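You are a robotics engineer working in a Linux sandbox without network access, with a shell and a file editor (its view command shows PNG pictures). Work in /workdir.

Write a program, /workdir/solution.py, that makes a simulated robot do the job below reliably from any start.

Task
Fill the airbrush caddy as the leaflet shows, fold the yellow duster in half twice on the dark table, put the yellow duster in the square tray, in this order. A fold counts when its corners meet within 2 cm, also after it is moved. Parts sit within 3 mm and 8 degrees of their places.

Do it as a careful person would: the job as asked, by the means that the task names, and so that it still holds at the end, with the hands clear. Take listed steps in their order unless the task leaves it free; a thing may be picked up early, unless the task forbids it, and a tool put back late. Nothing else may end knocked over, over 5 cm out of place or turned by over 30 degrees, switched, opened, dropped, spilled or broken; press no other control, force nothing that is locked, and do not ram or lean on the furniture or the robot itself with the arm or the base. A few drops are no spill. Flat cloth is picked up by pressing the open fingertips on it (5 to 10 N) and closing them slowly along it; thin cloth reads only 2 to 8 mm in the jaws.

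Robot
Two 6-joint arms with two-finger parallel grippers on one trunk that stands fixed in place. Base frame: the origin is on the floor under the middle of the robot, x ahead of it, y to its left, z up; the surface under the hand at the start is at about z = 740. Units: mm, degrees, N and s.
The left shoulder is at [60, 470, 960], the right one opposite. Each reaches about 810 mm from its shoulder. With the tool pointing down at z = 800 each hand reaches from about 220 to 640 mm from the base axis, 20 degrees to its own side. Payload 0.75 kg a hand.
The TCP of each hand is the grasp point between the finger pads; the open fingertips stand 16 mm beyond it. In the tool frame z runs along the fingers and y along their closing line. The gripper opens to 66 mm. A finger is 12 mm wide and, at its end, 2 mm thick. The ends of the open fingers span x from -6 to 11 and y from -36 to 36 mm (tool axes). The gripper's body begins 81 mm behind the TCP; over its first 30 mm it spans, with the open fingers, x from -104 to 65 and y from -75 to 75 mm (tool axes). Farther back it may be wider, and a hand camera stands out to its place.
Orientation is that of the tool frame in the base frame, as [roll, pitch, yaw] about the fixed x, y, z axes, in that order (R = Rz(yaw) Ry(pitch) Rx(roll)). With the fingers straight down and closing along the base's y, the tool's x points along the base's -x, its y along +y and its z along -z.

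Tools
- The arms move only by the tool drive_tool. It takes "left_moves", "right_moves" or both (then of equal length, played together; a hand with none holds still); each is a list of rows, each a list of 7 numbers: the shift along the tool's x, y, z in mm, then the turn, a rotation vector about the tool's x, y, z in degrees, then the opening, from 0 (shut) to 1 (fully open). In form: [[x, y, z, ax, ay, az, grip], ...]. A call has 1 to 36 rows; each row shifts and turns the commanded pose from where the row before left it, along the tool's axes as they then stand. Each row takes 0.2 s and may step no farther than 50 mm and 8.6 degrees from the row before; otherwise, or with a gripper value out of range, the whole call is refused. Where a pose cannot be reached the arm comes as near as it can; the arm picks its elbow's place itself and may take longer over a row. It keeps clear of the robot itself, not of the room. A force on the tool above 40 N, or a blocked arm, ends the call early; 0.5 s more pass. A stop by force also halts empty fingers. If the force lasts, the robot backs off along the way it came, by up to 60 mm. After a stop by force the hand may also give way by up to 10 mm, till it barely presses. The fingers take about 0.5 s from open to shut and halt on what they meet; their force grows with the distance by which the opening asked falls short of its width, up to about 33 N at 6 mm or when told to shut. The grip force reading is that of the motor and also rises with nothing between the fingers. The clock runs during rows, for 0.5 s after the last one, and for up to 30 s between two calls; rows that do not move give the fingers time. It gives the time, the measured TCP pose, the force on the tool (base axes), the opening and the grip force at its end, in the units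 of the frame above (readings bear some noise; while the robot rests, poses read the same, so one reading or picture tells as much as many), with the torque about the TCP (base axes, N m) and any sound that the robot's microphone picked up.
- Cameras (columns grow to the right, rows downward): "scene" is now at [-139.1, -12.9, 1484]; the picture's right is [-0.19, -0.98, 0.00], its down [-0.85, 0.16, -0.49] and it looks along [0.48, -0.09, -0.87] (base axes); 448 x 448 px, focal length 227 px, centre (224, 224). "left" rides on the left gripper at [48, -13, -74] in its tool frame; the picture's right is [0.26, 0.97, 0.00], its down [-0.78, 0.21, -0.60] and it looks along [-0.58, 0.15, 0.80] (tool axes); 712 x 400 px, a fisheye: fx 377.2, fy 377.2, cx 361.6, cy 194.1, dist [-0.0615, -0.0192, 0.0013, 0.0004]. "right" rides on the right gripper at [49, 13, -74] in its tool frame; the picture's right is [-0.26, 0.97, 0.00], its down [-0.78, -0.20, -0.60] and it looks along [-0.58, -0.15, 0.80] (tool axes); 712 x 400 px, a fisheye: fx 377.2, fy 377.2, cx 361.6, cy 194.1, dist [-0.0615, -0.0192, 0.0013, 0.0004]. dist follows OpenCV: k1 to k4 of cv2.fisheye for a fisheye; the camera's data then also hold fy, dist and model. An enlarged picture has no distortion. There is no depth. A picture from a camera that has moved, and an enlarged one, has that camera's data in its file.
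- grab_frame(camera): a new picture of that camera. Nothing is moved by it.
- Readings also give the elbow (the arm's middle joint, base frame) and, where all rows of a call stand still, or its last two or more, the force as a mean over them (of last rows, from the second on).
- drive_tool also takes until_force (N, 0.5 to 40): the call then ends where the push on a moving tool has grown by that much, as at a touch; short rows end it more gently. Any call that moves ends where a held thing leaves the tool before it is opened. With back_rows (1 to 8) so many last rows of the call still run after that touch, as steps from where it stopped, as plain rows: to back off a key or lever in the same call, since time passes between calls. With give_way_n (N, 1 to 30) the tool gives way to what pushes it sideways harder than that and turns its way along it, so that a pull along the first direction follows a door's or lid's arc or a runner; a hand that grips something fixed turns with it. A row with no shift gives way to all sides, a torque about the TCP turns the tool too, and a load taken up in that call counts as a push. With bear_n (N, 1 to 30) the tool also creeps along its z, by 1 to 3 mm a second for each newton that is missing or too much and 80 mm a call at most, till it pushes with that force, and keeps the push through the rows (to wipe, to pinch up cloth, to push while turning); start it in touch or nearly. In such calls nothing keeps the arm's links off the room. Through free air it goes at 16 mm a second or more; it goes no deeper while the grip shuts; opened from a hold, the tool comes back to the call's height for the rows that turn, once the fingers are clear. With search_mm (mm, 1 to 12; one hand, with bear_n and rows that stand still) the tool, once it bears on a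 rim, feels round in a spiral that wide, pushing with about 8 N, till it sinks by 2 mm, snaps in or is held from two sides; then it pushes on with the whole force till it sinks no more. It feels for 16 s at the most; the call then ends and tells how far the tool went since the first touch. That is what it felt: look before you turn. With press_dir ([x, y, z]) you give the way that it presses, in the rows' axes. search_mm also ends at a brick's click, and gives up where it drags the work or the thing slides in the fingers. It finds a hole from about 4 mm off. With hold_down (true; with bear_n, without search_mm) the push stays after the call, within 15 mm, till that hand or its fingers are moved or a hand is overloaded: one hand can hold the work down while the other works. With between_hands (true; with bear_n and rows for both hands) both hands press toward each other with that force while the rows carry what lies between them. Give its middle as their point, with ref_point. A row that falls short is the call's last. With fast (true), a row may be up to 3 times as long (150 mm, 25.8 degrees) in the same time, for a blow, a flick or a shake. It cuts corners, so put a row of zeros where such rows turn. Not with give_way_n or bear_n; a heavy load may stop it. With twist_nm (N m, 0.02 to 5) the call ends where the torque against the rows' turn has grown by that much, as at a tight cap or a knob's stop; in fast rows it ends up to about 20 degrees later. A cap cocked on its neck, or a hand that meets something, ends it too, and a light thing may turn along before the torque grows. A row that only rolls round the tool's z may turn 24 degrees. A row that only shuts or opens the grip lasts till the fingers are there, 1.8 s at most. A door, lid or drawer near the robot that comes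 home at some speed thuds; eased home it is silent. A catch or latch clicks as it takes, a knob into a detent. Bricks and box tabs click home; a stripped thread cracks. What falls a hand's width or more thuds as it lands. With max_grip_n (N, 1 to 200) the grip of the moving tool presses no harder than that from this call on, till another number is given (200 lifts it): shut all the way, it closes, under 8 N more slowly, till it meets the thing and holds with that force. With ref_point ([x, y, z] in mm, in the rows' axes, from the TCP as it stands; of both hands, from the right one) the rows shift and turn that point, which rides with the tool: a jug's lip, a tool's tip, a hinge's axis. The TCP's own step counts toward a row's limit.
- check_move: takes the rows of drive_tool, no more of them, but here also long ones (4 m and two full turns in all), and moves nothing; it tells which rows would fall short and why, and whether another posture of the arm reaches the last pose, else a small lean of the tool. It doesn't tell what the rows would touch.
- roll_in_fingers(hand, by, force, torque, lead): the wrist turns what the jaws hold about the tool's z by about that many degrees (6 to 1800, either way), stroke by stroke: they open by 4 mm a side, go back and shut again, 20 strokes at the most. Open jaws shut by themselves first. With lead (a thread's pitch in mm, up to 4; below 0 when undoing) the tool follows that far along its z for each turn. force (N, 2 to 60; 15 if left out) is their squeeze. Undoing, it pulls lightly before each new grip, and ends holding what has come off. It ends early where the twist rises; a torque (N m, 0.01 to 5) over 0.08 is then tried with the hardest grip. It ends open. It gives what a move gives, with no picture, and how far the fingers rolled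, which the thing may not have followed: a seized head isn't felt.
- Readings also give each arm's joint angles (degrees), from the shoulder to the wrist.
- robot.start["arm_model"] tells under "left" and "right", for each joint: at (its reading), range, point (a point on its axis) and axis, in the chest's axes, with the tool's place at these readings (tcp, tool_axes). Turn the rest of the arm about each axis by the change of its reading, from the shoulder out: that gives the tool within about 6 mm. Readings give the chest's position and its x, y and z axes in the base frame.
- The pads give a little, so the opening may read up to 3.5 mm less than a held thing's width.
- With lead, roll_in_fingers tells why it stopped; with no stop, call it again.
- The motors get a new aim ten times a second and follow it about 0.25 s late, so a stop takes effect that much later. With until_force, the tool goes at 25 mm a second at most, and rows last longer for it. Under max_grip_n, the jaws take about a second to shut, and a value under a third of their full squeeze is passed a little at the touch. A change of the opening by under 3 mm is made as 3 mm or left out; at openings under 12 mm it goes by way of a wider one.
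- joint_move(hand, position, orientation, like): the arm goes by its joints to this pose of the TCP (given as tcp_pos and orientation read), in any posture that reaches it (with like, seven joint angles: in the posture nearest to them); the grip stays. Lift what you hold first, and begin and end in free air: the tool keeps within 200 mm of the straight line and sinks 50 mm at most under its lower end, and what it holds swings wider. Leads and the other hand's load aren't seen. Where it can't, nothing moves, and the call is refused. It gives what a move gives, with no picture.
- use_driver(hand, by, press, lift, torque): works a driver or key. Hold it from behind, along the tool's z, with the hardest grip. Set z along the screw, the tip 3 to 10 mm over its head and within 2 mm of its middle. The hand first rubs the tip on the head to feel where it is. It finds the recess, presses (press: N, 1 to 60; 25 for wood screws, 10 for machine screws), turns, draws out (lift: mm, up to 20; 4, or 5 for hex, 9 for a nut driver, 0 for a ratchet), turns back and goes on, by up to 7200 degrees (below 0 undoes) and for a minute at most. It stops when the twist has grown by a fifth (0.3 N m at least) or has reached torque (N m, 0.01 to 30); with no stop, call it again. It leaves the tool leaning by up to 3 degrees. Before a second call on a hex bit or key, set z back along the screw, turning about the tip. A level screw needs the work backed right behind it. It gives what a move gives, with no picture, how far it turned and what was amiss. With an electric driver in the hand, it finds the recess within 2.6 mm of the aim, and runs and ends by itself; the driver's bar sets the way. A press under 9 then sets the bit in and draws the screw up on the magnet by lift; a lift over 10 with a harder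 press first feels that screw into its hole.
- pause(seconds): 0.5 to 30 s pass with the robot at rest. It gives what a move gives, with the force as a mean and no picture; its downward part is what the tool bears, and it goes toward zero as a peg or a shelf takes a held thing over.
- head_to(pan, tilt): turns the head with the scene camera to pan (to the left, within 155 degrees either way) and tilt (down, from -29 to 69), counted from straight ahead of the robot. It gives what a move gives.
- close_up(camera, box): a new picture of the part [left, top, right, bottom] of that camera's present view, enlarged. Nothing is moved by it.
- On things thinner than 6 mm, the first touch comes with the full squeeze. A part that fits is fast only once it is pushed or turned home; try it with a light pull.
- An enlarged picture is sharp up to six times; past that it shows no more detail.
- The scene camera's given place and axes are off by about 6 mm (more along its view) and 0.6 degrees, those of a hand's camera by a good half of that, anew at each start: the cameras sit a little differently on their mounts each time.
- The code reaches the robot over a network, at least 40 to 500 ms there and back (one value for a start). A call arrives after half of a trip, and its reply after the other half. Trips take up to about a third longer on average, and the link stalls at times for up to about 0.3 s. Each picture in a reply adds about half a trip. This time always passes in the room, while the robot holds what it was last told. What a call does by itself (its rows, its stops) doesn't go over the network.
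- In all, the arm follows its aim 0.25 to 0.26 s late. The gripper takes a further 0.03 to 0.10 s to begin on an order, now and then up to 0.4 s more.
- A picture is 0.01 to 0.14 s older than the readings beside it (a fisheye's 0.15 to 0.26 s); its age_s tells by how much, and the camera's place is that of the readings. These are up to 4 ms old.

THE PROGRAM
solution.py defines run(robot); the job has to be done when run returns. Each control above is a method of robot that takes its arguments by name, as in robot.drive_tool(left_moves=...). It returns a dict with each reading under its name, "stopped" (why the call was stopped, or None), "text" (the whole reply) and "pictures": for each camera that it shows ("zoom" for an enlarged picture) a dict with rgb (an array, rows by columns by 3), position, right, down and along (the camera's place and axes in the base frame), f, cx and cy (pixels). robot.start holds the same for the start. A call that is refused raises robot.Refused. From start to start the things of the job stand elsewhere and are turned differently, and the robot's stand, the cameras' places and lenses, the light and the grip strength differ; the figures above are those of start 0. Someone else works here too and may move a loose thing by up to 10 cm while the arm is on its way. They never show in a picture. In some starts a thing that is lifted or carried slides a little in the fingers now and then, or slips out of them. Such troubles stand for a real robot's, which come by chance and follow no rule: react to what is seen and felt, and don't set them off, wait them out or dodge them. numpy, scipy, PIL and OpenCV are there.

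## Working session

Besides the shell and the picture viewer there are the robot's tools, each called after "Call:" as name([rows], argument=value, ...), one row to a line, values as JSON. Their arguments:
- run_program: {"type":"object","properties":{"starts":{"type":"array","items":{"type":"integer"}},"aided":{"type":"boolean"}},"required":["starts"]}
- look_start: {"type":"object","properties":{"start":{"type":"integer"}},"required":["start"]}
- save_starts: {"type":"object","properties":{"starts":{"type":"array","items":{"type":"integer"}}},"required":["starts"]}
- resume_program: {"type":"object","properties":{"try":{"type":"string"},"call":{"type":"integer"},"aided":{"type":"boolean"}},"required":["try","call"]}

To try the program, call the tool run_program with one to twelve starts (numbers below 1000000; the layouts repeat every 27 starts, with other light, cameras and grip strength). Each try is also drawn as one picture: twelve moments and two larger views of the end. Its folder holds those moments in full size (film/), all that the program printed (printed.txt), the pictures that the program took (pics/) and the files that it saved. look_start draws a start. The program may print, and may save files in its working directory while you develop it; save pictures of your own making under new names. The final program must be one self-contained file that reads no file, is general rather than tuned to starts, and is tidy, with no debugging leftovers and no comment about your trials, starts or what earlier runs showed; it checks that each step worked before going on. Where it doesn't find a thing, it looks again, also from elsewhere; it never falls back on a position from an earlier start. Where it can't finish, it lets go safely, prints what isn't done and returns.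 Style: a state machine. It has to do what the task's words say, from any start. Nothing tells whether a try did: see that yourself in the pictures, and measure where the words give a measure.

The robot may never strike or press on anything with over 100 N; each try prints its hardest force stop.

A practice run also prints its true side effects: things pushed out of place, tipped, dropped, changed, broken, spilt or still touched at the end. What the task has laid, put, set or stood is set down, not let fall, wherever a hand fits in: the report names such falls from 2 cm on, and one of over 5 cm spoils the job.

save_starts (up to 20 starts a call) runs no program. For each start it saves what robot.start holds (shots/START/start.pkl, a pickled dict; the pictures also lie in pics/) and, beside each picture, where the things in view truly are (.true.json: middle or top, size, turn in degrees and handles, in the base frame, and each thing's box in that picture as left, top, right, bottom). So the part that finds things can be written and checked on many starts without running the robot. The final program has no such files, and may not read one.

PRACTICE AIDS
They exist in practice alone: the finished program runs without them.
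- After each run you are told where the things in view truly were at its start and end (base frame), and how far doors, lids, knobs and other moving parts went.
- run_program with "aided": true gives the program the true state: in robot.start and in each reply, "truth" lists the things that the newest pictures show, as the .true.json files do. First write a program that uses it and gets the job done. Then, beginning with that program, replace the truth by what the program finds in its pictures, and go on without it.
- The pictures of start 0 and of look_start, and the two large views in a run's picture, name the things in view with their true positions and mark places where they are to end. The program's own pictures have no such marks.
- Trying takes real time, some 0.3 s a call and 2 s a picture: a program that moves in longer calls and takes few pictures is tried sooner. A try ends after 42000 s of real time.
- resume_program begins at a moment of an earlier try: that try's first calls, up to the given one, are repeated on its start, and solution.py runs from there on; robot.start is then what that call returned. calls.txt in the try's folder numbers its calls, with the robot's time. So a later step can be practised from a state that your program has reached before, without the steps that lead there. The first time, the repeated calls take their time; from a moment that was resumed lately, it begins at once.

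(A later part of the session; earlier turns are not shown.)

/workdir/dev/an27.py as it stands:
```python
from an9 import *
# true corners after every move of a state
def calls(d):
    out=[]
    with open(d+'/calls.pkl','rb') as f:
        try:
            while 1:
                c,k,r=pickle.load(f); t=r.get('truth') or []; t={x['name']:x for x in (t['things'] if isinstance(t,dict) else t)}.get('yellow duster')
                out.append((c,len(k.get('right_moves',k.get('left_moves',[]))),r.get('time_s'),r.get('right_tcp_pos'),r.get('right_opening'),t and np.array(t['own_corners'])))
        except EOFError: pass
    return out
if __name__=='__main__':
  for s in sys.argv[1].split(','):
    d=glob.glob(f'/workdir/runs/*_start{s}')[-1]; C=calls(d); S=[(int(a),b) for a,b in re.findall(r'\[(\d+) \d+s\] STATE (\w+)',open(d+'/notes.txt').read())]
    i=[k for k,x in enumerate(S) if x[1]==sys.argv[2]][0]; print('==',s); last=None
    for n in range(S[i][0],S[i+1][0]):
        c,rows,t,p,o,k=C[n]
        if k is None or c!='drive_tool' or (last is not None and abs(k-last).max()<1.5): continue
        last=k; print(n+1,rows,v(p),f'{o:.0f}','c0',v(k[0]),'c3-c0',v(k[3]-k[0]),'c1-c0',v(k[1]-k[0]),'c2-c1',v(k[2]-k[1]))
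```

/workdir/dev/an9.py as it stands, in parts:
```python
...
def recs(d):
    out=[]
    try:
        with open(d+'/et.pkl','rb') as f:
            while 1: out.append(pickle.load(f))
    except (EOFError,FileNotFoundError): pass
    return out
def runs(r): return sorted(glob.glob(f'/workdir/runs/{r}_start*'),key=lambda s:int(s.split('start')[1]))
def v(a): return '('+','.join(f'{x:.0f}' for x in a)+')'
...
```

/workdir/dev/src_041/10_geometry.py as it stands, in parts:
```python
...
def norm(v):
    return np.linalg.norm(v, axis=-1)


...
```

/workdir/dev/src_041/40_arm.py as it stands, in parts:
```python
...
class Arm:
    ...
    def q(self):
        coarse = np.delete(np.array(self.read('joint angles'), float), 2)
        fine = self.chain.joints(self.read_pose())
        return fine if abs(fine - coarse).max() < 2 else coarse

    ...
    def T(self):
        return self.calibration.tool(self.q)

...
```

```bash
cd /workdir/dev; cat > an31.py <<'EOF'
from an9 import *
# fold 2 by opening: layer offsets
out=[]
for pat in sys.argv[1].split(','):
  for d in runs(pat):
    R=recs(d)
    if not R: continue
    P=R[0]['P']; T={}
    for r in R:
        if r['c'] is not None: T.setdefault(r['tag'],[]).append(r)
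    if 'quarter' not in T or 'half' not in T or '2 before' not in T: continue
    h=T['half'][0]['c']; q=T['quarter'][0]['c']; L=T.get('2 left',T['quarter'])[0]['c']; la=T['2 laid'][0]
    op=round(T['2 before'][0]['jaws'][1]); e=T['2 before'][0]['extra']['edges'][0]-h[1]
    out.append((op,f"{d[-4:]} op{op} x{len(T['2 before'])} ins{e[1]:.0f} n{v((h[2]-h[1])[:2])} f{v((h[3]-h[0])[:2])} j{la['jaws'][1]} | c3-c0{v((q[3]-q[0])[:2])} c2-c1 L{v((L[2]-L[1])[:2])} Q{v((q[2]-q[1])[:2])} | c1-tip L{v((L[1]-la['tips'][1])[:2])} Q{v((q[1]-la['tips'][1])[:2])} c1-c0{v((q[1]-q[0])[:2])} ALL {np.linalg.norm(q[:,None]-q,axis=-1).max():.0f}"))
for o in sorted(out): print(o[1])
EOF
python an31.py 037,038,039,040,041,042
```

```text
4881 op44 x1 ins60 n(11,-7) f(1,8) j3.4 | c3-c0(-1,13) c2-c1 L(15,-9) Q(15,-9) | c1-tip L(-38,-54) Q(-38,-54) c1-c0(-3,2) ALL 24
4913 op44 x1 ins56 n(0,-9) f(-13,-12) j2.4 | c3-c0(13,-21) c2-c1 L(1,-11) Q(1,-11) | c1-tip L(-23,-47) Q(-23,-47) c1-c0(26,-9) ALL 34
4932 op44 x1 ins63 n(8,-2) f(-2,8) j3.0 | c3-c0(3,9) c2-c1 L(9,-8) Q(9,-8) | c1-tip L(-41,-57) Q(-41,-57) c1-c0(-6,2) ALL 15
5040 op44 x1 ins69 n(3,2) f(-7,0) j3.4 | c3-c0(15,-17) c2-c1 L(1,-3) Q(1,-3) | c1-tip L(-39,-64) Q(-39,-64) c1-c0(-2,-7) ALL 23
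5070 op44 x1 ins67 n(3,3) f(-7,6) j2.4 | c3-c0(12,7) c2-c1 L(-36,-46) Q(-36,-46) | c1-tip L(11,-9) Q(11,-9) c1-c0(47,47) ALL 66
5102 op44 x1 ins60 n(4,-7) f(-3,-1) j3.1 | c3-c0(12,-17) c2-c1 L(3,-6) Q(3,-6) | c1-tip L(-32,-55) Q(-32,-55) c1-c0(16,-12) ALL 26
5205 op46 x1 ins59 n(10,0) f(0,9) j2.9 | c3-c0(7,7) c2-c1 L(8,-5) Q(8,-5) | c1-tip L(-39,-54) Q(-39,-54) c1-c0(0,4) ALL 10
5291 op46 x1 ins61 n(4,0) f(-7,2) j3.3 | c3-c0(9,3) c2-c1 L(0,0) Q(0,0) | c1-tip L(-34,-56) Q(-34,-56) c1-c0(5,-1) ALL 10
5364 op46 x1 ins49 n(9,5) f(-3,12) j3.6 | c3-c0(13,4) c2-c1 L(9,-3) Q(9,-3) | c1-tip L(-40,-41) Q(-40,-41) c1-c0(3,5) ALL 14
5448 op46 x1 ins52 n(6,4) f(-7,10) j3.5 | c3-c0(16,0) c2-c1 L(10,-2) Q(10,-2) | c1-tip L(-46,-43) Q(-46,-43) c1-c0(-1,5) ALL 18
5529 op46 x1 ins58 n(10,6) f(-3,13) j3.5 | c3-c0(13,4) c2-c1 L(8,1) Q(8,1) | c1-tip L(-41,-47) Q(-41,-47) c1-c0(6,-2) ALL 15
5561 op46 x1 ins59 n(4,1) f(-7,5) j3.1 | c3-c0(12,-3) c2-c1 L(-2,4) Q(-2,4) | c1-tip L(-43,-47) Q(-43,-47) c1-c0(6,5) ALL 15
5562 op46 x1 ins56 n(11,5) f(-2,14) j3.3 | c3-c0(4,8) c2-c1 L(6,-3) Q(6,-3) | c1-tip L(-43,-49) Q(-43,-49) c1-c0(2,8) ALL 10
5695 op46 x1 ins64 n(7,3) f(-2,14) j3.1 | c3-c0(12,3) c2-c1 L(2,12) Q(2,12) | c1-tip L(-44,-54) Q(-44,-54) c1-c0(2,7) ALL 20
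5702 op46 x1 ins61 n(7,8) f(-8,11) j2.6 | c3-c0(13,3) c2-c1 L(5,3) Q(5,3) | c1-tip L(-45,-50) Q(-45,-50) c1-c0(6,3) ALL 13
5742 op46 x1 ins60 n(9,7) f(-2,16) j3.4 | c3-c0(13,2) c2-c1 L(2,2) Q(2,2) | c1-tip L(-41,-53) Q(-41,-53) c1-c0(5,7) ALL 13
5853 op48 x1 ins58 n(5,3) f(-8,8) j3.0 | c3-c0(13,3) c2-c1 L(2,3) Q(2,-2) | c1-tip L(-44,-52) Q(-48,-59) c1-c0(1,5) ALL 13
5885 op48 x1 ins59 n(6,-2) f(-6,2) j3.0 | c3-c0(16,-20) c2-c1 L(-4,3) Q(-1,-8) | c1-tip L(-33,-54) Q(-37,-59) c1-c0(13,-5) ALL 26
5904 op48 x1 ins57 n(10,8) f(-2,13) j2.9 | c3-c0(13,2) c2-c1 L(2,14) Q(0,13) | c1-tip L(-38,-51) Q(-37,-62) c1-c0(9,-1) ALL 16
5917 op48 x1 ins61 n(8,5) f(-1,15) j3.2 | c3-c0(12,4) c2-c1 L(3,3) Q(5,-3) | c1-tip L(-39,-52) Q(-39,-53) c1-c0(4,4) ALL 13
5949 op48 x1 ins62 n(5,9) f(-9,8) j2.8 | c3-c0(12,3) c2-c1 L(3,11) Q(1,7) | c1-tip L(-46,-55) Q(-47,-58) c1-c0(-3,-1) ALL 16
5978 op48 x1 ins58 n(8,5) f(-4,13) j2.9 | c3-c0(13,3) c2-c1 L(3,1) Q(4,-1) | c1-tip L(-40,-51) Q(-40,-55) c1-c0(1,1) ALL 13
6010 op48 x2 ins59 n(9,2) f(0,12) j2.9 | c3-c0(14,2) c2-c1 L(2,10) Q(7,1) | c1-tip L(-31,-68) Q(-35,-78) c1-c0(15,-12) ALL 28
6040 op48 x1 ins58 n(2,-2) f(-11,-7) j3.1 | c3-c0(18,-21) c2-c1 L(-7,3) Q(-7,-3) | c1-tip L(-29,-56) Q(-29,-73) c1-c0(25,-14) ALL 29
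6068 op48 x1 ins58 n(4,7) f(-7,8) j2.9 | c3-c0(13,3) c2-c1 L(4,1) Q(4,-1) | c1-tip L(-43,-50) Q(-43,-62) c1-c0(3,2) ALL 13
6099 op48 x1 ins57 n(8,6) f(-3,16) j2.9 | c3-c0(12,4) c2-c1 L(1,3) Q(2,-2) | c1-tip L(-42,-53) Q(-43,-49) c1-c0(0,1) ALL 13
6105 op48 x1 ins56 n(7,5) f(-7,9) j2.9 | c3-c0(15,1) c2-c1 L(-3,13) Q(-20,9) | c1-tip L(-33,-51) Q(-10,-57) c1-c0(32,-3) ALL 34
6135 op48 x1 ins62 n(4,7) f(-7,8) j2.9 | c3-c0(13,4) c2-c1 L(3,1) Q(3,1) | c1-tip L(-43,-56) Q(-45,-75) c1-c0(0,1) ALL 14
6182 op48 x1 ins60 n(10,6) f(-1,15) j3.1 | c3-c0(12,3) c2-c1 L(4,0) Q(5,-1) | c1-tip L(-44,-51) Q(-43,-55) c1-c0(4,4) ALL 12
6202 op48 x2 ins54 n(8,2) f(-8,7) j3.5 | c3-c0(13,2) c2-c1 L(-5,13) Q(-5,2) | c1-tip L(-29,-50) Q(-27,-61) c1-c0(15,5) ALL 16
6220 op48 x1 ins64 n(5,7) f(-9,7) j3.0 | c3-c0(13,2) c2-c1 L(5,-1) Q(5,-6) | c1-tip L(-45,-52) Q(-48,-53) c1-c0(1,12) ALL 16
6253 op48 x1 ins60 n(10,5) f(-2,14) j3.3 | c3-c0(15,2) c2-c1 L(8,-2) Q(7,1) | c1-tip L(-46,-46) Q(-47,-61) c1-c0(-1,9) ALL 17
6268 op48 x1 ins60 n(1,12) f(-13,6) j3.1 | c3-c0(13,6) c2-c1 L(3,0) Q(3,4) | c1-tip L(-49,-42) Q(-51,-57) c1-c0(0,6) ALL 14
6300 op48 x1 ins59 n(1,17) f(-10,10) j2.9 | c3-c0(17,0) c2-c1 L(-4,22) Q(-5,18) | c1-tip L(-40,-54) Q(-40,-58) c1-c0(6,4) ALL 27
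6329 op48 x1 ins56 n(9,9) f(-6,16) j3.5 | c3-c0(14,6) c2-c1 L(4,5) Q(4,3) | c1-tip L(-46,-45) Q(-45,-47) c1-c0(2,4) ALL 15
6363 op48 x2 ins58 n(5,12) f(-8,13) j2.5 | c3-c0(13,4) c2-c1 L(1,20) Q(-1,13) | c1-tip L(-50,-54) Q(-51,-62) c1-c0(-6,3) ALL 24
6392 op48 x2 ins58 n(9,6) f(-2,16) j3.6 | c3-c0(14,2) c2-c1 L(0,22) Q(-2,15) | c1-tip L(-37,-53) Q(-36,-60) c1-c0(10,2) ALL 19
6423 op48 x1 ins58 n(8,9) f(-3,14) j3.3 | c3-c0(13,3) c2-c1 L(0,9) Q(0,4) | c1-tip L(-36,-53) Q(-36,-58) c1-c0(8,0) ALL 13
6426 op48 x1 ins56 n(9,4) f(-2,15) j2.6 | c3-c0(14,2) c2-c1 L(-1,6) Q(-1,0) | c1-tip L(-42,-51) Q(-43,-60) c1-c0(4,0) ALL 14
6461 op48 x1 ins58 n(1,7) f(-12,-3) j3.1 | c3-c0(19,-17) c2-c1 L(-3,10) Q(-7,1) | c1-tip L(-39,-48) Q(-45,-44) c1-c0(1,12) ALL 39
6481 op48 x1 ins69 n(9,6) f(-3,11) j3.4 | c3-c0(11,4) c2-c1 L(3,9) Q(7,0) | c1-tip L(-40,-61) Q(-39,-68) c1-c0(12,-4) ALL 20
6509 op48 x2 ins67 n(3,13) f(-11,9) j3.2 | c3-c0(27,-2) c2-c1 L(-3,5) Q(-2,0) | c1-tip L(-45,-58) Q(-46,-60) c1-c0(8,-9) ALL 27
6537 op48 x1 ins66 n(10,2) f(0,16) j3.4 | c3-c0(10,4) c2-c1 L(-1,4) Q(1,1) | c1-tip L(-36,-62) Q(-36,-67) c1-c0(14,-6) ALL 16
6566 op48 x1 ins68 n(2,14) f(-7,11) j2.9 | c3-c0(14,3) c2-c1 L(1,15) Q(2,11) | c1-tip L(-41,-62) Q(-42,-73) c1-c0(10,-7) ALL 14
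6595 op48 x1 ins69 n(3,10) f(-9,8) j2.9 | c3-c0(13,4) c2-c1 L(0,7) Q(3,0) | c1-tip L(-37,-61) Q(-38,-68) c1-c0(10,-3) ALL 14
6628 op48 x2 ins67 n(1,8) f(-11,6) j3.1 | c3-c0(25,-7) c2-c1 L(-5,8) Q(-5,2) | c1-tip L(-48,-56) Q(-47,-66) c1-c0(13,-10) ALL 26
6656 op48 x1 ins67 n(12,3) f(1,16) j3.4 | c3-c0(5,11) c2-c1 L(12,1) Q(13,-3) | c1-tip L(-41,-59) Q(-40,-70) c1-c0(12,-4) ALL 27
6684 op48 x1 ins65 n(10,2) f(-2,14) j3.1 | c3-c0(11,7) c2-c1 L(2,8) Q(5,0) | c1-tip L(-40,-57) Q(-41,-65) c1-c0(12,2) ALL 17
6713 op48 x1 ins66 n(5,15) f(-8,17) j2.7 | c3-c0(15,4) c2-c1 L(-4,15) Q(-4,12) | c1-tip L(-40,-64) Q(-39,-75) c1-c0(13,-5) ALL 16
6745 op48 x1 ins60 n(13,3) f(3,18) j2.8 | c3-c0(10,6) c2-c1 L(0,5) Q(2,-2) | c1-tip L(-36,-57) Q(-37,-63) c1-c0(13,2) ALL 15
6773 op48 x1 ins67 n(7,9) f(-5,14) j3.0 | c3-c0(12,4) c2-c1 L(0,15) Q(0,12) | c1-tip L(-37,-63) Q(-34,-72) c1-c0(20,-6) ALL 21
6802 op48 x1 ins70 n(8,7) f(-3,15) j3.2 | c3-c0(12,4) c2-c1 L(4,3) Q(5,-2) | c1-tip L(-44,-60) Q(-48,-68) c1-c0(11,3) ALL 16
5804 op49 x1 ins63 n(9,0) f(-1,10) j3.1 | c3-c0(6,7) c2-c1 L(9,-8) Q(9,-8) | c1-tip L(-47,-52) Q(-47,-52) c1-c0(1,4) ALL 12
5596 op50 x1 ins58 n(6,4) f(-6,7) j3.2 | c3-c0(14,1) c2-c1 L(-3,16) Q(-3,16) | c1-tip L(-33,-54) Q(-33,-54) c1-c0(10,2) ALL 19
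5635 op50 x1 ins55 n(9,-2) f(-4,4) j2.9 | c3-c0(10,2) c2-c1 L(3,-8) Q(3,-8) | c1-tip L(-43,-44) Q(-43,-44) c1-c0(6,4) ALL 10
5655 op50 x1 ins58 n(12,2) f(2,11) j3.1 | c3-c0(11,2) c2-c1 L(-1,3) Q(-1,3) | c1-tip L(-30,-53) Q(-30,-53) c1-c0(13,5) ALL 15
5772 op50 x1 ins59 n(13,0) f(1,15) j3.1 | c3-c0(10,5) c2-c1 L(2,-4) Q(2,-4) | c1-tip L(-37,-50) Q(-37,-50) c1-c0(10,5) ALL 12
5823 op50 x1 ins62 n(6,8) f(-4,11) j2.7 | c3-c0(14,0) c2-c1 L(0,16) Q(0,16) | c1-tip L(-37,-56) Q(-37,-56) c1-c0(11,4) ALL 23
4967 op52 x1 ins61 n(6,-7) f(-5,0) j2.8 | c3-c0(14,-20) c2-c1 L(-1,2) Q(-1,2) | c1-tip L(-35,-62) Q(-35,-62) c1-c0(18,-24) ALL 30
4986 op52 x1 ins63 n(6,-6) f(-4,4) j2.9 | c3-c0(13,-20) c2-c1 L(-1,-3) Q(-1,-3) | c1-tip L(-34,-59) Q(-34,-59) c1-c0(16,-22) ALL 29
5016 op52 x1 ins61 n(10,-8) f(1,10) j3.1 | c3-c0(11,-15) c2-c1 L(7,-12) Q(7,-12) | c1-tip L(-34,-59) Q(-34,-59) c1-c0(14,-20) ALL 38
5124 op52 x1 ins64 n(9,-1) f(0,13) j2.8 | c3-c0(10,3) c2-c1 L(1,5) Q(1,5) | c1-tip L(-35,-60) Q(-35,-60) c1-c0(4,-3) ALL 10
5156 op52 x1 ins61 n(9,-5) f(-2,4) j2.9 | c3-c0(13,-21) c2-c1 L(-3,-4) Q(-3,-4) | c1-tip L(-27,-58) Q(-27,-58) c1-c0(30,-24) ALL 39
5175 op52 x1 ins66 n(7,-2) f(-1,10) j3.2 | c3-c0(10,3) c2-c1 L(1,-2) Q(1,-2) | c1-tip L(-31,-63) Q(-31,-63) c1-c0(7,-1) ALL 10
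5237 op52 x1 ins56 n(10,-3) f(-1,4) j2.8 | c3-c0(14,-21) c2-c1 L(-5,-2) Q(-5,-2) | c1-tip L(-29,-54) Q(-29,-54) c1-c0(25,-22) ALL 33
5310 op52 x1 ins58 n(6,8) f(-7,6) j4.5 | c3-c0(12,10) c2-c1 L(0,3) Q(0,3) | c1-tip L(-33,-50) Q(-33,-50) c1-c0(7,3) ALL 16
5394 op52 x1 ins49 n(3,-4) f(-5,-3) j3.8 | c3-c0(15,-20) c2-c1 L(-6,-6) Q(-6,-6) | c1-tip L(-30,-47) Q(-30,-47) c1-c0(22,-19) ALL 30
5480 op52 x1 ins53 n(7,-2) f(-2,8) j3.1 | c3-c0(10,18) c2-c1 L(1,-7) Q(1,-7) | c1-tip L(-38,-41) Q(-38,-41) c1-c0(3,4) ALL 22
5340 op55 x1 ins58 n(7,2) f(-3,8) j2.9 | c3-c0(10,4) c2-c1 L(2,-4) Q(2,-4) | c1-tip L(-36,-53) Q(-36,-53) c1-c0(7,-1) ALL 11
5256 op56 x1 ins58 n(9,-1) f(-4,7) j3.4 | c3-c0(3,10) c2-c1 L(-6,-4) Q(-6,-4) | c1-tip L(-33,-51) Q(-33,-51) c1-c0(22,-1) ALL 30
5426 op56 x1 ins49 n(9,2) f(0,13) j4.6 | c3-c0(4,9) c2-c1 L(4,-2) Q(4,-2) | c1-tip L(-39,-44) Q(-39,-44) c1-c0(2,-1) ALL 16
5499 op56 x1 ins53 n(7,6) f(-6,8) j3.2 | c3-c0(15,8) c2-c1 L(2,3) Q(2,3) | c1-tip L(-44,-38) Q(-44,-38) c1-c0(-4,11) ALL 20
```

```bash
cd /workdir/dev; grep -n "def " src_040/70_cloth.py | head -40; sed -n '/def take/,/def left_behind/p' src_040/70_cloth.py | grep -v "# dev$" | head -90; grep -h "tilts" ../runs/040_start{5853,6010}/notes.txt ../runs/041_start{6202,6363,6426}/notes.txt | cut -c1-150
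```

```text
7:def probe(*a): pass  # dev
11:def tips_at(rotation, point):
18:def tips(arm):
22:def at_height(points, height):
34:    def __init__(self, world, sides, ahead, leans, layers, inset=0, cameras=(1,)):
43:    def tilt(self):
47:    def across(self):
51:    def outward(self):
55:    def poses(self):
59:    def points(self):
62:    def stance(self, points, tilt, play):
87:    def through(self, stances, pace=0.4, opening=None, free=True):
99:    def way_to(self, start, end, turned=0, play=20):
109:    def go(self, *waypoints, turned=0, play=20, pace=0.4):
116:    def settle(self, points, within=2):
119:    def check_hold(self):
123:    def standing(self, T, point, opening, finger=1):
130:    def footing(self, edges):
136:    def edge_in(self, view, edge, outward, within):
144:    def edge_seen(self, arm, edge, outward):
157:    def take(self, points):
177:    def left_behind(self, head, edge):
185:    def pressing(self, arm, poses, push=0):
188:    def scoop(self, starts):
211:    def over(self, corners, short, height):
216:    def corners_seen(self, corners, within, view=None):
232:    def lay_on(self, corners, radius):
253:    def smooth(self, points):
269:    def let_go(self):
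278:    def lay_half(self, edge, length, drag):
285:    def leave(self):
291:def fold_once(world, head, left, right):
312:def fold_again(world, head, right):
349:def stow(world, right):
    def take(self, points):
        """Pinch the edge at points, or just inside of them where they are corners, and lift it a little."""
        edges = points - self.outward * self.inset
        footing = self.footing(edges)
        for arm, T in zip(self.arms, shifted(footing, -footing[:, :3, 2] * 40)):
            travel(self.world, arm, T, arm.WIDEST)
        edges = np.array([self.edge_seen(*each) for each in zip(self.arms, edges, self.outward)])
        over = shifted(self.footing(edges), Z * (8 + self.layers))
        self.through([shifted(over, Z)], 0.3, self.opening)
        for arm, T in zip(self.arms, over):
            arm.settle(T, TIP, tries=0)
        self.settle((over @ np.r_[TIP, 1])[:, :3], 1.2)
        self.leans, self.span = self.attitudes[:, 0], norm(edges[0] - edges[-1])
        self.scoop(at_height(edges + self.ahead * self.gap, 2 * (self.gap < 0)))
        self.through([shifted(self.poses, Z * 20)], 0.15, 0, False)
        self.onward = Z * 5
        self.check_hold()
        return edges

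    def left_behind(self, head, edge):
[73 205s] tilts 1.96 0.0 [ 62.  48.  76.   9.  42. -39.  60.  49.  73.  10.  43. -41.]
[73 205s] tilts 1.96 0.0 [ 48.  27. 117.  -6.  39. 146.  46.  28. 115.  -6.  40. 144.]
[111 291s] tilts 1.91 12.09 [ 55.  35. 100.   2.  42. 147.  58.  35. 103. -18.  34. 165.]
[154 388s] tilts 4.16 9.84 [ 41.  55.  60.   4.  70. -48.  40.  59.  53.  10.  80. -51.]
[161 441s] tilts 1.96 0.0 [ 56.  53.  65.  14.  45. -44.  55.  55.  61.  14.  47. -45.]
[161 441s] tilts 1.96 0.0 [ 40.  30. 110.  -5.  43. 137.  39.  31. 108.  -5.  44. 135.]
[197 521s] tilts 1.91 12.09 [ 52.  37.  96.   2.  44. 145.  55.  36. 100. -16.  36. 161.]
[208 543s] tilts 1.91 12.09 [ 53.  39.  93.   2.  46. 146.  55.  38.  96. -15.  38. 161.]
[252 634s] tilts 4.16 9.84 [ 41.  60.  50.   4.  75. -49.  40.  64.  42.  11.  87. -51.]
[89 214s] tilts 1.96 0.0 [ 51.  57.  58.  16.  51. -50.  50.  59.  53.  16.  53. -50.]
[89 214s] tilts 1.96 0.0 [ 39.  36.  99.  -7.  47. 135.  38.  37.  96.  -7.  48. 133.]
[127 297s] tilts 1.91 12.09 [ 48.  43.  85.   1.  48. 137.  50.  41.  89. -15.  38. 150.]
[139 320s] tilts 1.91 12.09 [ 48.  43.  84.   1.  49. 137.  50.  42.  89. -14.  39. 149.]
[180 410s] tilts 4.16 3.94 [ 35.  66.  38.  11.  73. -59.  35.  65.  41.  14.  75. -59.]
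[97 223s] tilts 1.96 0.0 [ 50.  30. 113.  25.  24. -59.  49.  31. 111.  24.  25. -60.]
[97 223s] tilts 1.96 0.0 [ 62.  44.  84.  -9.  55. 154.  61.  45.  82.  -9.  56. 152.]
[132 304s] tilts 1.91 12.09 [ 60.  42.  86.  -5.  47. 149.  63.  42.  90. -22.  41. 163.]
[144 328s] tilts 1.91 12.09 [ 59.  43.  86.  -4.  48. 148.  62.  42.  89. -21.  41. 162.]
[185 425s] tilts 4.16 7.87 [ 45.  64.  43.   4.  71. -54.  44.  67.  37.   9.  80. -54.]
[114 278s] tilts 1.96 0.0 [ 62.  56.  58.  11.  52. -31.  61.  58.  55.  12.  54. -33.]
[114 278s] tilts 1.96 0.0 [ 41.  22. 128.  -5.  30. 134.  40.  23. 126.  -4.  31. 133.]
[150 361s] tilts 1.91 12.09 [ 55.  36.  98.  -1.  43. 148.  58.  36. 101. -20.  36. 165.]
[190 457s] tilts 4.16 9.84 [ 42.  59.  53.   1.  74. -51.  41.  63.  44.   8.  85. -53.]
```

```bash
cd /workdir/dev; sed -n '1,12p;26,45p;123,143p;185,210p' src_040/70_cloth.py | cut -c1-230
```

```text
# ------------------------------------------------------ handling the duster

TIP = np.array([3.5, 0, Fingers.TIP])       # the middle of the fingertips
P = dict(x=422, cameras=(1, -1), force=(0, 3, 4, 0, 3), share=(0, 1, 1, 0, 1), gap=(0, 5, 5, 0, 5), shift=3, tries=3, tab=(0, 26, 31, 0, 35), hang=(0, 238, 243, 0, 0), rise=((0, 0), (1.2, 0), (1.6, 1), (0, 0), (6, 0)), most=14, op
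def probe(*a): pass  # dev
record, seen, _job, _stage = probe, probe, [0], ['']  # dev


def tips_at(rotation, point):
    """Tool poses that have the fingertips at a point, for a rotation or a stack of them."""

class Pinch:
    """One or two hands that hold an edge of the duster. Their fingers close along `ahead`, the way that the
    edge faces; `sides` tells for each hand whether it is to the left (1) or to the right (-1) of that, and
    `cameras` whether the cameras are on the outer (1) or the inner side (-1) of the hands.
    Points are rows, one for each hand."""
    LEANS = np.arange(-48, 49, 4.0)

    def __init__(self, world, sides, ahead, leans, layers, inset=0, cameras=(1,)):
        self.world, self.arms, self.sides, self.ahead = world, list(sides), np.array(list(sides.values())), ahead
        self.attitudes, self.leans, self.layers, self.inset, self.cameras = None, np.array(leans, float), layers, inset, cameras
        self.opening, self.rise, self.gap = P['opening'][layers], P['rise'][layers], P['gap'][layers]
        self.force, self.share, self.most = P['force'][layers], P['share'][layers], P['most']
        self.tab = P['tab'][layers]      # how far the edge falls ahead of the fingers when they open
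        self.onward = Z * 35        # how much farther the hands have to be able to go from a stance

    @property
    def tilt(self):
        return np.arctan2(self.rise[0], self.opening) / RAD

    def standing(self, T, point, opening, finger=1):
        """A tool pose, shifted so that the fingertip ahead (1) or behind (-1) stands with its inner edge at a point."""
        side = finger * np.sign(T[:3, 1] @ self.ahead)
        T = tips_at(T[:3, :3], point - T[:3, 1] * side * opening / 2)
        sole = carry(T, [(x, side * (opening / 2 + y), Fingers.TIP) for x in (-2, 9) for y in (0, 2)])
        return shifted(T, Z * (point[2] - sole[:, 2].min()))

    def footing(self, edges):
        """Tool poses with the open fingers astride points of the edge, the one ahead just outside of it."""
        middles = at_height(edges + self.ahead * (self.gap - self.opening / 2), 2 + self.opening / 2 * np.sin(self.tilt * RAD))
        return np.array([self.standing(T, at_height(edge + self.ahead * self.gap, 0), self.opening)
                         for T, edge in zip(self.stance(middles, self.tilt, 0), edges)])

    def edge_in(self, view, edge, outward, within):
        """Where a view shows the edge, on the line along `ahead` through a point that is near to it."""
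        offsets = cloth_rim(view, edge, within + 10) - edge
        beyond = (offsets @ self.ahead)[abs(offsets @ outward) < 9].max(initial=-99)
        if abs(beyond) > within:
            raise Trouble("the duster's edge is not where it was seen")
        return edge + self.ahead * beyond

    def pressing(self, arm, poses, push=0):
        return arm.route(np.array(poses)) + arm.spring(-Z * self.force - self.ahead * push, poses[-1])

    def scoop(self, starts):
        """Press the fingertips down and close them slowly; the one ahead goes the whole way and raises the edge."""
        widths = np.r_[np.linspace(self.opening, 0, int(self.opening / 3.3) + 1), 0, 0]
        tilts = np.clip(np.arctan2(np.interp(widths, (12, self.opening), self.rise[::-1]), np.maximum(widths, 1)) / RAD, self.tilt, max(self.most, self.tilt)) - self.tilt
        poses = {}
        for arm, start in zip(self.arms, starts):
            # The hand tilts as it shuts, so that both fingertips stay down, as far as the wrist does not come straight.
            for most in np.linspace(tilts[-1], 0, 6):
                poses[arm] = [self.standing(pose(turn(self.across * min(tilt, most))) @ arm.T, start - self.ahead * self.share * (self.opening - max(width, 3)), width)
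                              for width, tilt in zip(widths, tilts)]
                if arm.calibration.joints(np.array(poses[arm]))[:, 4].min() > 15:
                    break
            note('tilts', self.tilt, most, arm.calibration.joints(np.array(poses[arm]))[[0, -1]].round().ravel())  # dev
        row = 0
        for _ in range(3):
            drive({arm: np.vstack([arm.route(straight(arm.T, poses[arm][row], count=3)), self.pressing(arm, poses[arm][row:row + 1])])
                   for arm in self.arms}, free=False, max_grip_n=200)
            note('press', *[np.r_[tips(arm) - carry(poses[arm][row], TIP), arm.read('wrist_force')] for arm in self.arms])  # dev
            if not drive({arm: self.pressing(arm, poses[arm][row + 1:], P['push'][self.layers]) for arm in self.arms}, widths[row + 1:], False, True):
                break
            row = min(np.argmax(widths < min(arm.opening for arm in self.arms) + 1), len(widths) - 2)
        note('closed', *[np.r_[tips(arm) - carry(poses[arm][-1], TIP), arm.read('wrist_force'), arm.opening, arm.read('grasp_force')] for arm in self.arms])  # dev
```

```bash
cd /workdir/dev; cat > an32.py <<'EOF'
from an9 import *
rows=[]
for pat in sys.argv[1].split(','):
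  for d in runs(pat):
    T={}
    for r in recs(d):
        if r['c'] is not None: T.setdefault(r['tag'],r)
    if not all(k in T for k in('half','1 laid','1 half down','1 before')): continue
    h=T['half']['c']; la=T['1 laid']; hd=T['1 half down']; b=T['1 before']; e=b['extra']['edges']; cs=la['extra']['corners']
    u=(b['c'][2]-b['c'][3]); u/=np.linalg.norm(u)
    insL=abs((e[0]-b['c'][2])@u); insR=abs((e[1]-b['c'][3])@u)
    n=h[2]-h[1]; f=h[3]-h[0]
    row=[n[0],f[0],n[1],f[1],insL,insR,(hd['tips'][0]-hd['c'][1])[0],(hd['tips'][1]-hd['c'][0])[0],(la['tips'][0]-la['c'][1])[0],(la['tips'][1]-la['c'][0])[0],(cs[0]-hd['c'][1])[0],(cs[1]-hd['c'][0])[0],(la['tips'][0]-la['c'][1])[1],(la['tips'][1]-la['c'][0])[1],(h[2]-la['tips'][0])[0],(h[3]-la['tips'][1])[0],(h[2]-la['tips'][0])[1],(h[3]-la['tips'][1])[1],(hd['c'][0]-hd['c'][1])[1],(h[0]-h[1])[1]]
    rows.append((int(d[-4:]),row))
names='nX fX nY fY insL insR hdLx hdRx laLx laRx errLx errRx laLy laRy c2tX c3tX c2tY c3tY skew0 skew1'.split()
print('      ',*[f'{n:>5}' for n in names])
for s,r in sorted(rows,key=lambda x:x[1][0]): print(s,f'{s%27:2}',*[f'{x:5.0f}' for x in r])
A=np.array([r for s,r in rows]); print('mean   ',*[f'{x:5.1f}' for x in A.mean(0)]); print('sd     ',*[f'{x:5.1f}' for x in A.std(0)])
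for k in (0,2,3): print('corr'+names[k],*[f'{x:5.2f}' for x in np.corrcoef(A.T)[k]])
EOF
python an32.py 041,042
```

```text
          nX    fX    nY    fY  insL  insR  hdLx  hdRx  laLx  laRx errLx errRx  laLy  laRy  c2tX  c3tX  c2tY  c3tY skew0 skew1
6268  4     1   -13    12     6    45    48    46   -45    49   -41     1     1    60    41   -48    28   -48   -35     6     2
6300  9     1   -10    17    10    43    48    39   -51    47   -41    -0    -1    51    40   -46    31   -34   -30     5    -8
6461  8     1   -12     7    -3    44    46    35   -57    44   -43    -1    -1    51    48   -43    30   -44   -51    11   -16
6628 13     1   -11     8     6    44    48    41   -53    47   -43     0    -0    53    40   -46    32   -45   -33    13    -1
6566  5     2    -7    14    11    45    47    40   -53    46   -43     1    -1    43    46   -44    35   -29   -34     4   -17
6509  2     3   -11    13     9    45    46    42   -51    48   -41     1    -1    48    41   -45    30   -35   -32     2    -7
6595  7     3    -9    10     8    44    48    40   -52    47   -42     1    -0    46    42   -44    33   -37   -33     6   -11
6220 10     5    -9     7     7    44    51    46   -49    50   -41     0    -1    56    42   -45    32   -49   -35     2     1
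6363 18     5    -8    12    13    44    46    40   -53    47   -42     1     1    48    39   -42    34   -36   -26     4   -10
6713 17     5    -8    15    17    45    46    33   -59    43   -43     0    -2    46    47   -39    35   -31   -30    11    -8
6773 23     7    -5     9    14    44    47    47   -46    49   -38     1     2    47    40   -42    33   -38   -26    -5    -7
6202 19     8    -8     2     7    44    41    38   -50    46   -39     1    -1    51    33   -39    31   -49   -25     7    -8
6423 24     8    -3     9    14    46    46    44   -48    48   -43     1     0    46    40   -40    40   -37   -26    -1   -12
6802 25     8    -3     7    15    44    49    45   -45    49   -41     0    -0    52    42   -40    38   -45   -27     1    -4
6329 11     9    -6     9    16    44    44    35   -55    45   -42     1    -0    46    40   -36    36   -37   -24     9   -13
6392 20     9    -2     6    16    44    46    42   -46    47   -39     1     0    49    40   -37    38   -43   -24     0    -9
6426  0     9    -2     4    15    46    44    41   -49    45   -38     0    -1    43    44   -36    36   -39   -29    -2   -18
6481  1     9    -3     6    11    43    49    42   -48    46   -43     1    -1    50    40   -37    40   -44   -29     1    -6
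6182 26    10    -1     6    15    44    47    45   -48    48   -42     1    -2    48    41   -38    41   -42   -26     1    -9
6253 16    10    -2     5    14    45    48    53   -41    50   -42     2     0    51    44   -40    40   -46   -30   -11   -11
6537  3    10     0     2    16    45    46    45   -46    48   -40     1    -0    42    40   -38    40   -40   -23    -8   -12
6684 15    10    -2     2    14    44    46    44   -44    47   -40     2     1    44    37   -37    38   -42   -23    -3   -10
6656 14    12     1     3    16    45    47    50   -42    50   -41     1    -1    47    40   -37    43   -43   -25    -8   -10
6745 22    13     3     3    18    45    39    43   -42    47   -37     0     1    40    39   -34    40   -37   -21    -6   -17
mean      6.6  -5.5   7.8  11.9  44.4  46.4  42.3 -48.8  47.2 -41.0   0.7  -0.3  48.2  41.1 -40.6  35.5 -40.4 -29.0   1.6  -9.2
sd        3.7   4.4   4.2   4.8   0.7   2.4   4.6   4.7   1.8   1.7   0.6   0.9   4.4   3.1   3.8   4.0   5.3   6.0   6.3   5.1
corrnX  1.00  0.93 -0.74  0.74  0.20 -0.41  0.41  0.63  0.20  0.51  0.49  0.10 -0.49 -0.35  0.90  0.84 -0.16  0.74 -0.72 -0.33
corrnY -0.74 -0.66  1.00 -0.19 -0.07  0.34 -0.40 -0.59 -0.20 -0.51 -0.29 -0.12  0.23  0.38 -0.65 -0.53  0.59 -0.35  0.53  0.19
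corrfY  0.74  0.78 -0.19  1.00  0.33 -0.26  0.25  0.39  0.12  0.36  0.44  0.10 -0.59 -0.16  0.69  0.75  0.35  0.85 -0.57 -0.26
```

```bash
cd /workdir/dev; cat an29.py | head -20; python an29.py 6628,6656,6566,6745 | cut -c1-200
```

```text
from an27 import *
for s in sys.argv[1].split(','):
    d=glob.glob(f'/workdir/runs/*_start{s}')[-1]; C=calls(d); S=[(int(a),b) for a,b in re.findall(r'\[(\d+) \d+s\] STATE (\w+)',open(d+'/notes.txt').read())]
    i=[k for k,x in enumerate(S) if x[1]=='fold_once'][0]; print('==',s); last=None
    for n in range(S[i][0],S[i+1][0]):
        c,rows,t,p,o,k=C[n]
        if k is None or c!='drive_tool' or (last is not None and abs(k-last).max()<1.5): continue
        last=k; print(n+1,rows,v(p),f'{o:.1f}','c0',v(k[0]),'c1',v(k[1]),'c3-p',v(k[3]-p),'f',v(k[3]-k[0]),'n',v(k[2]-k[1]))
== 6628
82 26 (449,71,934) 66.0 c0 (605,-160,741) c1 (609,101,741) c3-p (-107,-224,-193) f (-263,7,0) n (-263,7,0)
110 13 (365,-111,758) 2.6 c0 (596,-161,741) c1 (601,100,741) c3-p (-20,-29,-15) f (-251,21,2) n (-249,-8,0)
111 7 (362,-112,775) 2.3 c0 (596,-161,741) c1 (601,100,741) c3-p (-14,-32,-15) f (-248,17,19) n (-247,-2,17)
112 26 (398,-183,990) 2.3 c0 (449,-192,742) c1 (411,33,741) c3-p (-8,-34,-13) f (-59,-25,235) n (-24,-3,229)
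113 25 (511,-194,1018) 2.3 c0 (556,-213,766) c1 (326,-98,762) c3-p (24,-26,-13) f (-21,-7,239) n (-3,-5,231)
114 25 (535,-173,1017) 2.3 c0 (586,-164,766) c1 (328,-176,761) c3-p (35,-13,-11) f (-16,-22,240) n (0,-6,238)
115 31 (532,-23,867) 2.3 c0 (587,-141,741) c1 (326,-154,741) c3-p (32,-16,-11) f (-24,102,115) n (6,120,108)
117 11 (539,-44,845) 2.3 c0 (588,-148,741) c1 (327,-149,741) c3-p (37,-9,-4) f (-12,95,100) n (8,95,87)
120 15 (544,-70,826) 2.3 c0 (588,-148,741) c1 (327,-149,741) c3-p (38,-8,-4) f (-6,69,81) n (14,79,70)
123 13 (542,-94,793) 2.3 c0 (588,-148,741) c1 (327,-149,741) c3-p (37,-11,-7) f (-9,43,45) n (11,54,41)
124 10 (547,-109,789) 2.3 c0 (588,-150,741) c1 (328,-148,741) c3-p (38,-11,-8) f (-3,30,40) n (15,31,28)
125 3 (544,-116,779) 2.3 c0 (588,-150,741) c1 (328,-148,741) c3-p (37,-12,-9) f (-7,22,29) n (15,30,24)
126 3 (546,-115,781) 2.3 c0 (588,-150,741) c1 (328,-148,741) c3-p (37,-10,-10) f (-5,25,30) n (15,29,23)
129 4 (549,-132,778) 44.2 c0 (588,-149,741) c1 (328,-148,741) c3-p (28,-10,-33) f (-11,6,4) n (1,8,2)
== 6656
121 26 (393,81,933) 66.0 c0 (555,-160,741) c1 (559,100,741) c3-p (-101,-234,-192) f (-263,7,0) n (-263,7,0)
149 13 (313,-92,759) 2.2 c0 (545,-159,741) c1 (548,102,741) c3-p (-14,-51,-18) f (-246,16,0) n (-250,-10,0)
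150 7 (313,-93,776) 2.1 c0 (545,-159,741) c1 (548,102,741) c3-p (-16,-49,-19) f (-248,17,16) n (-247,-6,15)
151 26 (366,-168,984) 2.1 c0 (436,-190,748) c1 (363,44,741) c3-p (-17,-43,-19) f (-87,-21,217) n (-9,-12,219)
152 26 (485,-185,1020) 2.0 c0 (521,-219,763) c1 (307,-89,763) c3-p (20,-42,-13) f (-16,-8,244) n (-9,-13,226)
153 25 (510,-162,1019) 2.0 c0 (555,-168,762) c1 (298,-156,762) c3-p (32,-29,-11) f (-13,-23,246) n (5,-27,237)
154 34 (506,-7,874) 2.0 c0 (550,-148,741) c1 (290,-140,741) c3-p (32,-33,-12) f (-11,108,120) n (16,107,109)
156 10 (506,-34,847) 2.0 c0 (550,-148,741) c1 (290,-141,741) c3-p (36,-30,-13) f (-8,84,93) n (16,100,85)
159 11 (509,-51,831) 2.0 c0 (550,-148,741) c1 (290,-141,741) c3-p (37,-30,-12) f (-4,67,78) n (16,80,65)
160 3 (509,-53,830) 2.0 c0 (550,-148,741) c1 (290,-141,741) c3-p (37,-30,-13) f (-4,65,76) n (16,80,65)
161 3 (511,-50,834) 2.0 c0 (550,-148,741) c1 (290,-141,741) c3-p (36,-31,-12) f (-3,67,81) n (17,79,66)
162 14 (511,-83,803) 2.0 c0 (550,-148,741) c1 (290,-141,741) c3-p (36,-30,-13) f (-3,35,49) n (16,53,39)
163 8 (510,-97,782) 2.0 c0 (550,-149,741) c1 (290,-141,741) c3-p (36,-30,-13) f (-4,22,28) n (19,32,25)
164 3 (511,-98,781) 2.0 c0 (550,-149,741) c1 (290,-141,741) c3-p (35,-30,-13) f (-4,21,27) n (20,28,23)
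165 3 (511,-98,783) 2.0 c0 (550,-149,741) c1 (290,-141,741) c3-p (36,-30,-13) f (-3,21,29) n (17,28,23)
168 4 (516,-115,785) 44.5 c0 (551,-150,741) c1 (291,-140,741) c3-p (36,-19,-43) f (1,16,1) n (12,3,2)
== 6566
73 27 (499,78,933) 66.0 c0 (655,-160,741) c1 (659,101,741) c3-p (-107,-231,-192) f (-263,7,0) n (-263,7,0)
101 13 (415,-112,758) 4.5 c0 (643,-160,741) c1 (648,100,741) c3-p (-19,-28,-17) f (-247,20,0) n (-247,-6,0)
102 7 (413,-112,773) 2.1 c0 (643,-160,741) c1 (648,100,741) c3-p (-17,-31,-15) f (-247,17,17) n (-245,-1,19)
103 26 (441,-181,985) 2.1 c0 (511,-188,750) c1 (450,37,741) c3-p (-11,-35,-13) f (-81,-28,222) n (-23,-8,226)
104 26 (550,-198,1017) 2.1 c0 (594,-215,764) c1 (368,-100,763) c3-p (18,-28,-15) f (-26,-12,238) n (0,6,227)
105 26 (577,-176,1017) 2.1 c0 (629,-173,768) c1 (374,-181,763) c3-p (31,-17,-6) f (-21,-20,243) n (-3,-1,237)
106 32 (580,-30,868) 2.1 c0 (631,-142,741) c1 (371,-146,741) c3-p (30,-12,-11) f (-22,100,116) n (6,115,112)
108 13 (586,-47,839) 2.1 c0 (632,-148,741) c1 (371,-141,741) c3-p (33,-11,-4) f (-13,90,94) n (10,96,85)
111 23 (589,-69,832) 2.1 c0 (633,-155,741) c1 (373,-137,741) c3-p (36,-9,3) f (-8,77,94) n (14,75,63)
112 3 (590,-70,830) 2.1 c0 (633,-155,741) c1 (373,-137,741) c3-p (36,-8,3) f (-7,76,92) n (14,73,67)
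113 3 (590,-71,828) 2.1 c0 (633,-155,741) c1 (373,-137,741) c3-p (36,-8,3) f (-7,76,90) n (12,74,65)
114 16 (588,-98,796) 2.1 c0 (633,-155,741) c1 (373,-137,741) c3-p (36,-10,0) f (-9,48,55) n (14,46,36)
115 14 (590,-116,783) 2.1 c0 (633,-155,741) c1 (373,-137,741) c3-p (37,-10,-3) f (-6,29,39) n (16,30,23)
116 3 (589,-117,778) 2.1 c0 (633,-155,741) c1 (373,-137,741) c3-p (37,-9,-2) f (-7,29,35) n (11,27,21)
119 4 (593,-133,778) 44.1 c0 (632,-154,741) c1 (373,-137,741) c3-p (32,-10,-33) f (-7,11,4) n (2,14,2)
== 6745
122 25 (327,-543,1056) 65.5 c0 (555,-260,741) c1 (559,0,741) c3-p (-35,290,-315) f (-263,7,0) n (-262,7,0)
134 13 (316,-212,757) 3.9 c0 (545,-264,741) c1 (554,-4,741) c3-p (-18,-32,-16) f (-247,20,0) n (-254,2,0)
135 7 (314,-212,776) 2.7 c0 (544,-262,741) c1 (550,-1,741) c3-p (-16,-34,-16) f (-246,16,19) n (-247,1,20)
136 25 (371,-210,988) 2.5 c0 (406,-245,741) c1 (394,6,741) c3-p (-16,-35,-14) f (-51,0,233) n (-33,-2,231)
137 25 (489,-206,1016) 2.5 c0 (523,-228,761) c1 (312,-96,766) c3-p (19,-34,-7) f (-15,-12,248) n (-9,-13,229)
138 25 (516,-182,1010) 2.5 c0 (555,-187,756) c1 (299,-181,763) c3-p (32,-22,-7) f (-7,-17,247) n (8,-7,241)
139 32 (517,-33,868) 2.5 c0 (559,-154,741) c1 (299,-148,741) c3-p (30,-20,-9) f (-12,101,118) n (10,109,114)
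141 10 (518,-48,843) 2.5 c0 (559,-157,741) c1 (299,-146,741) c3-p (33,-18,-7) f (-8,90,95) n (8,105,89)
144 13 (526,-76,827) 2.5 c0 (559,-157,741) c1 (299,-146,741) c3-p (36,-16,-8) f (2,65,78) n (17,77,72)
145 13 (524,-104,796) 2.5 c0 (559,-157,741) c1 (299,-146,741) c3-p (35,-17,-8) f (0,36,47) n (15,49,48)
146 12 (522,-120,781) 2.5 c0 (560,-159,741) c1 (300,-145,741) c3-p (36,-16,-9) f (-2,23,31) n (17,31,26)
147 3 (523,-121,781) 2.5 c0 (560,-161,741) c1 (300,-145,741) c3-p (36,-17,-8) f (-1,23,32) n (18,27,24)
151 4 (526,-136,781) 44.5 c0 (560,-162,741) c1 (300,-145,741) c3-p (37,-8,-39) f (3,18,1) n (13,3,2)
```

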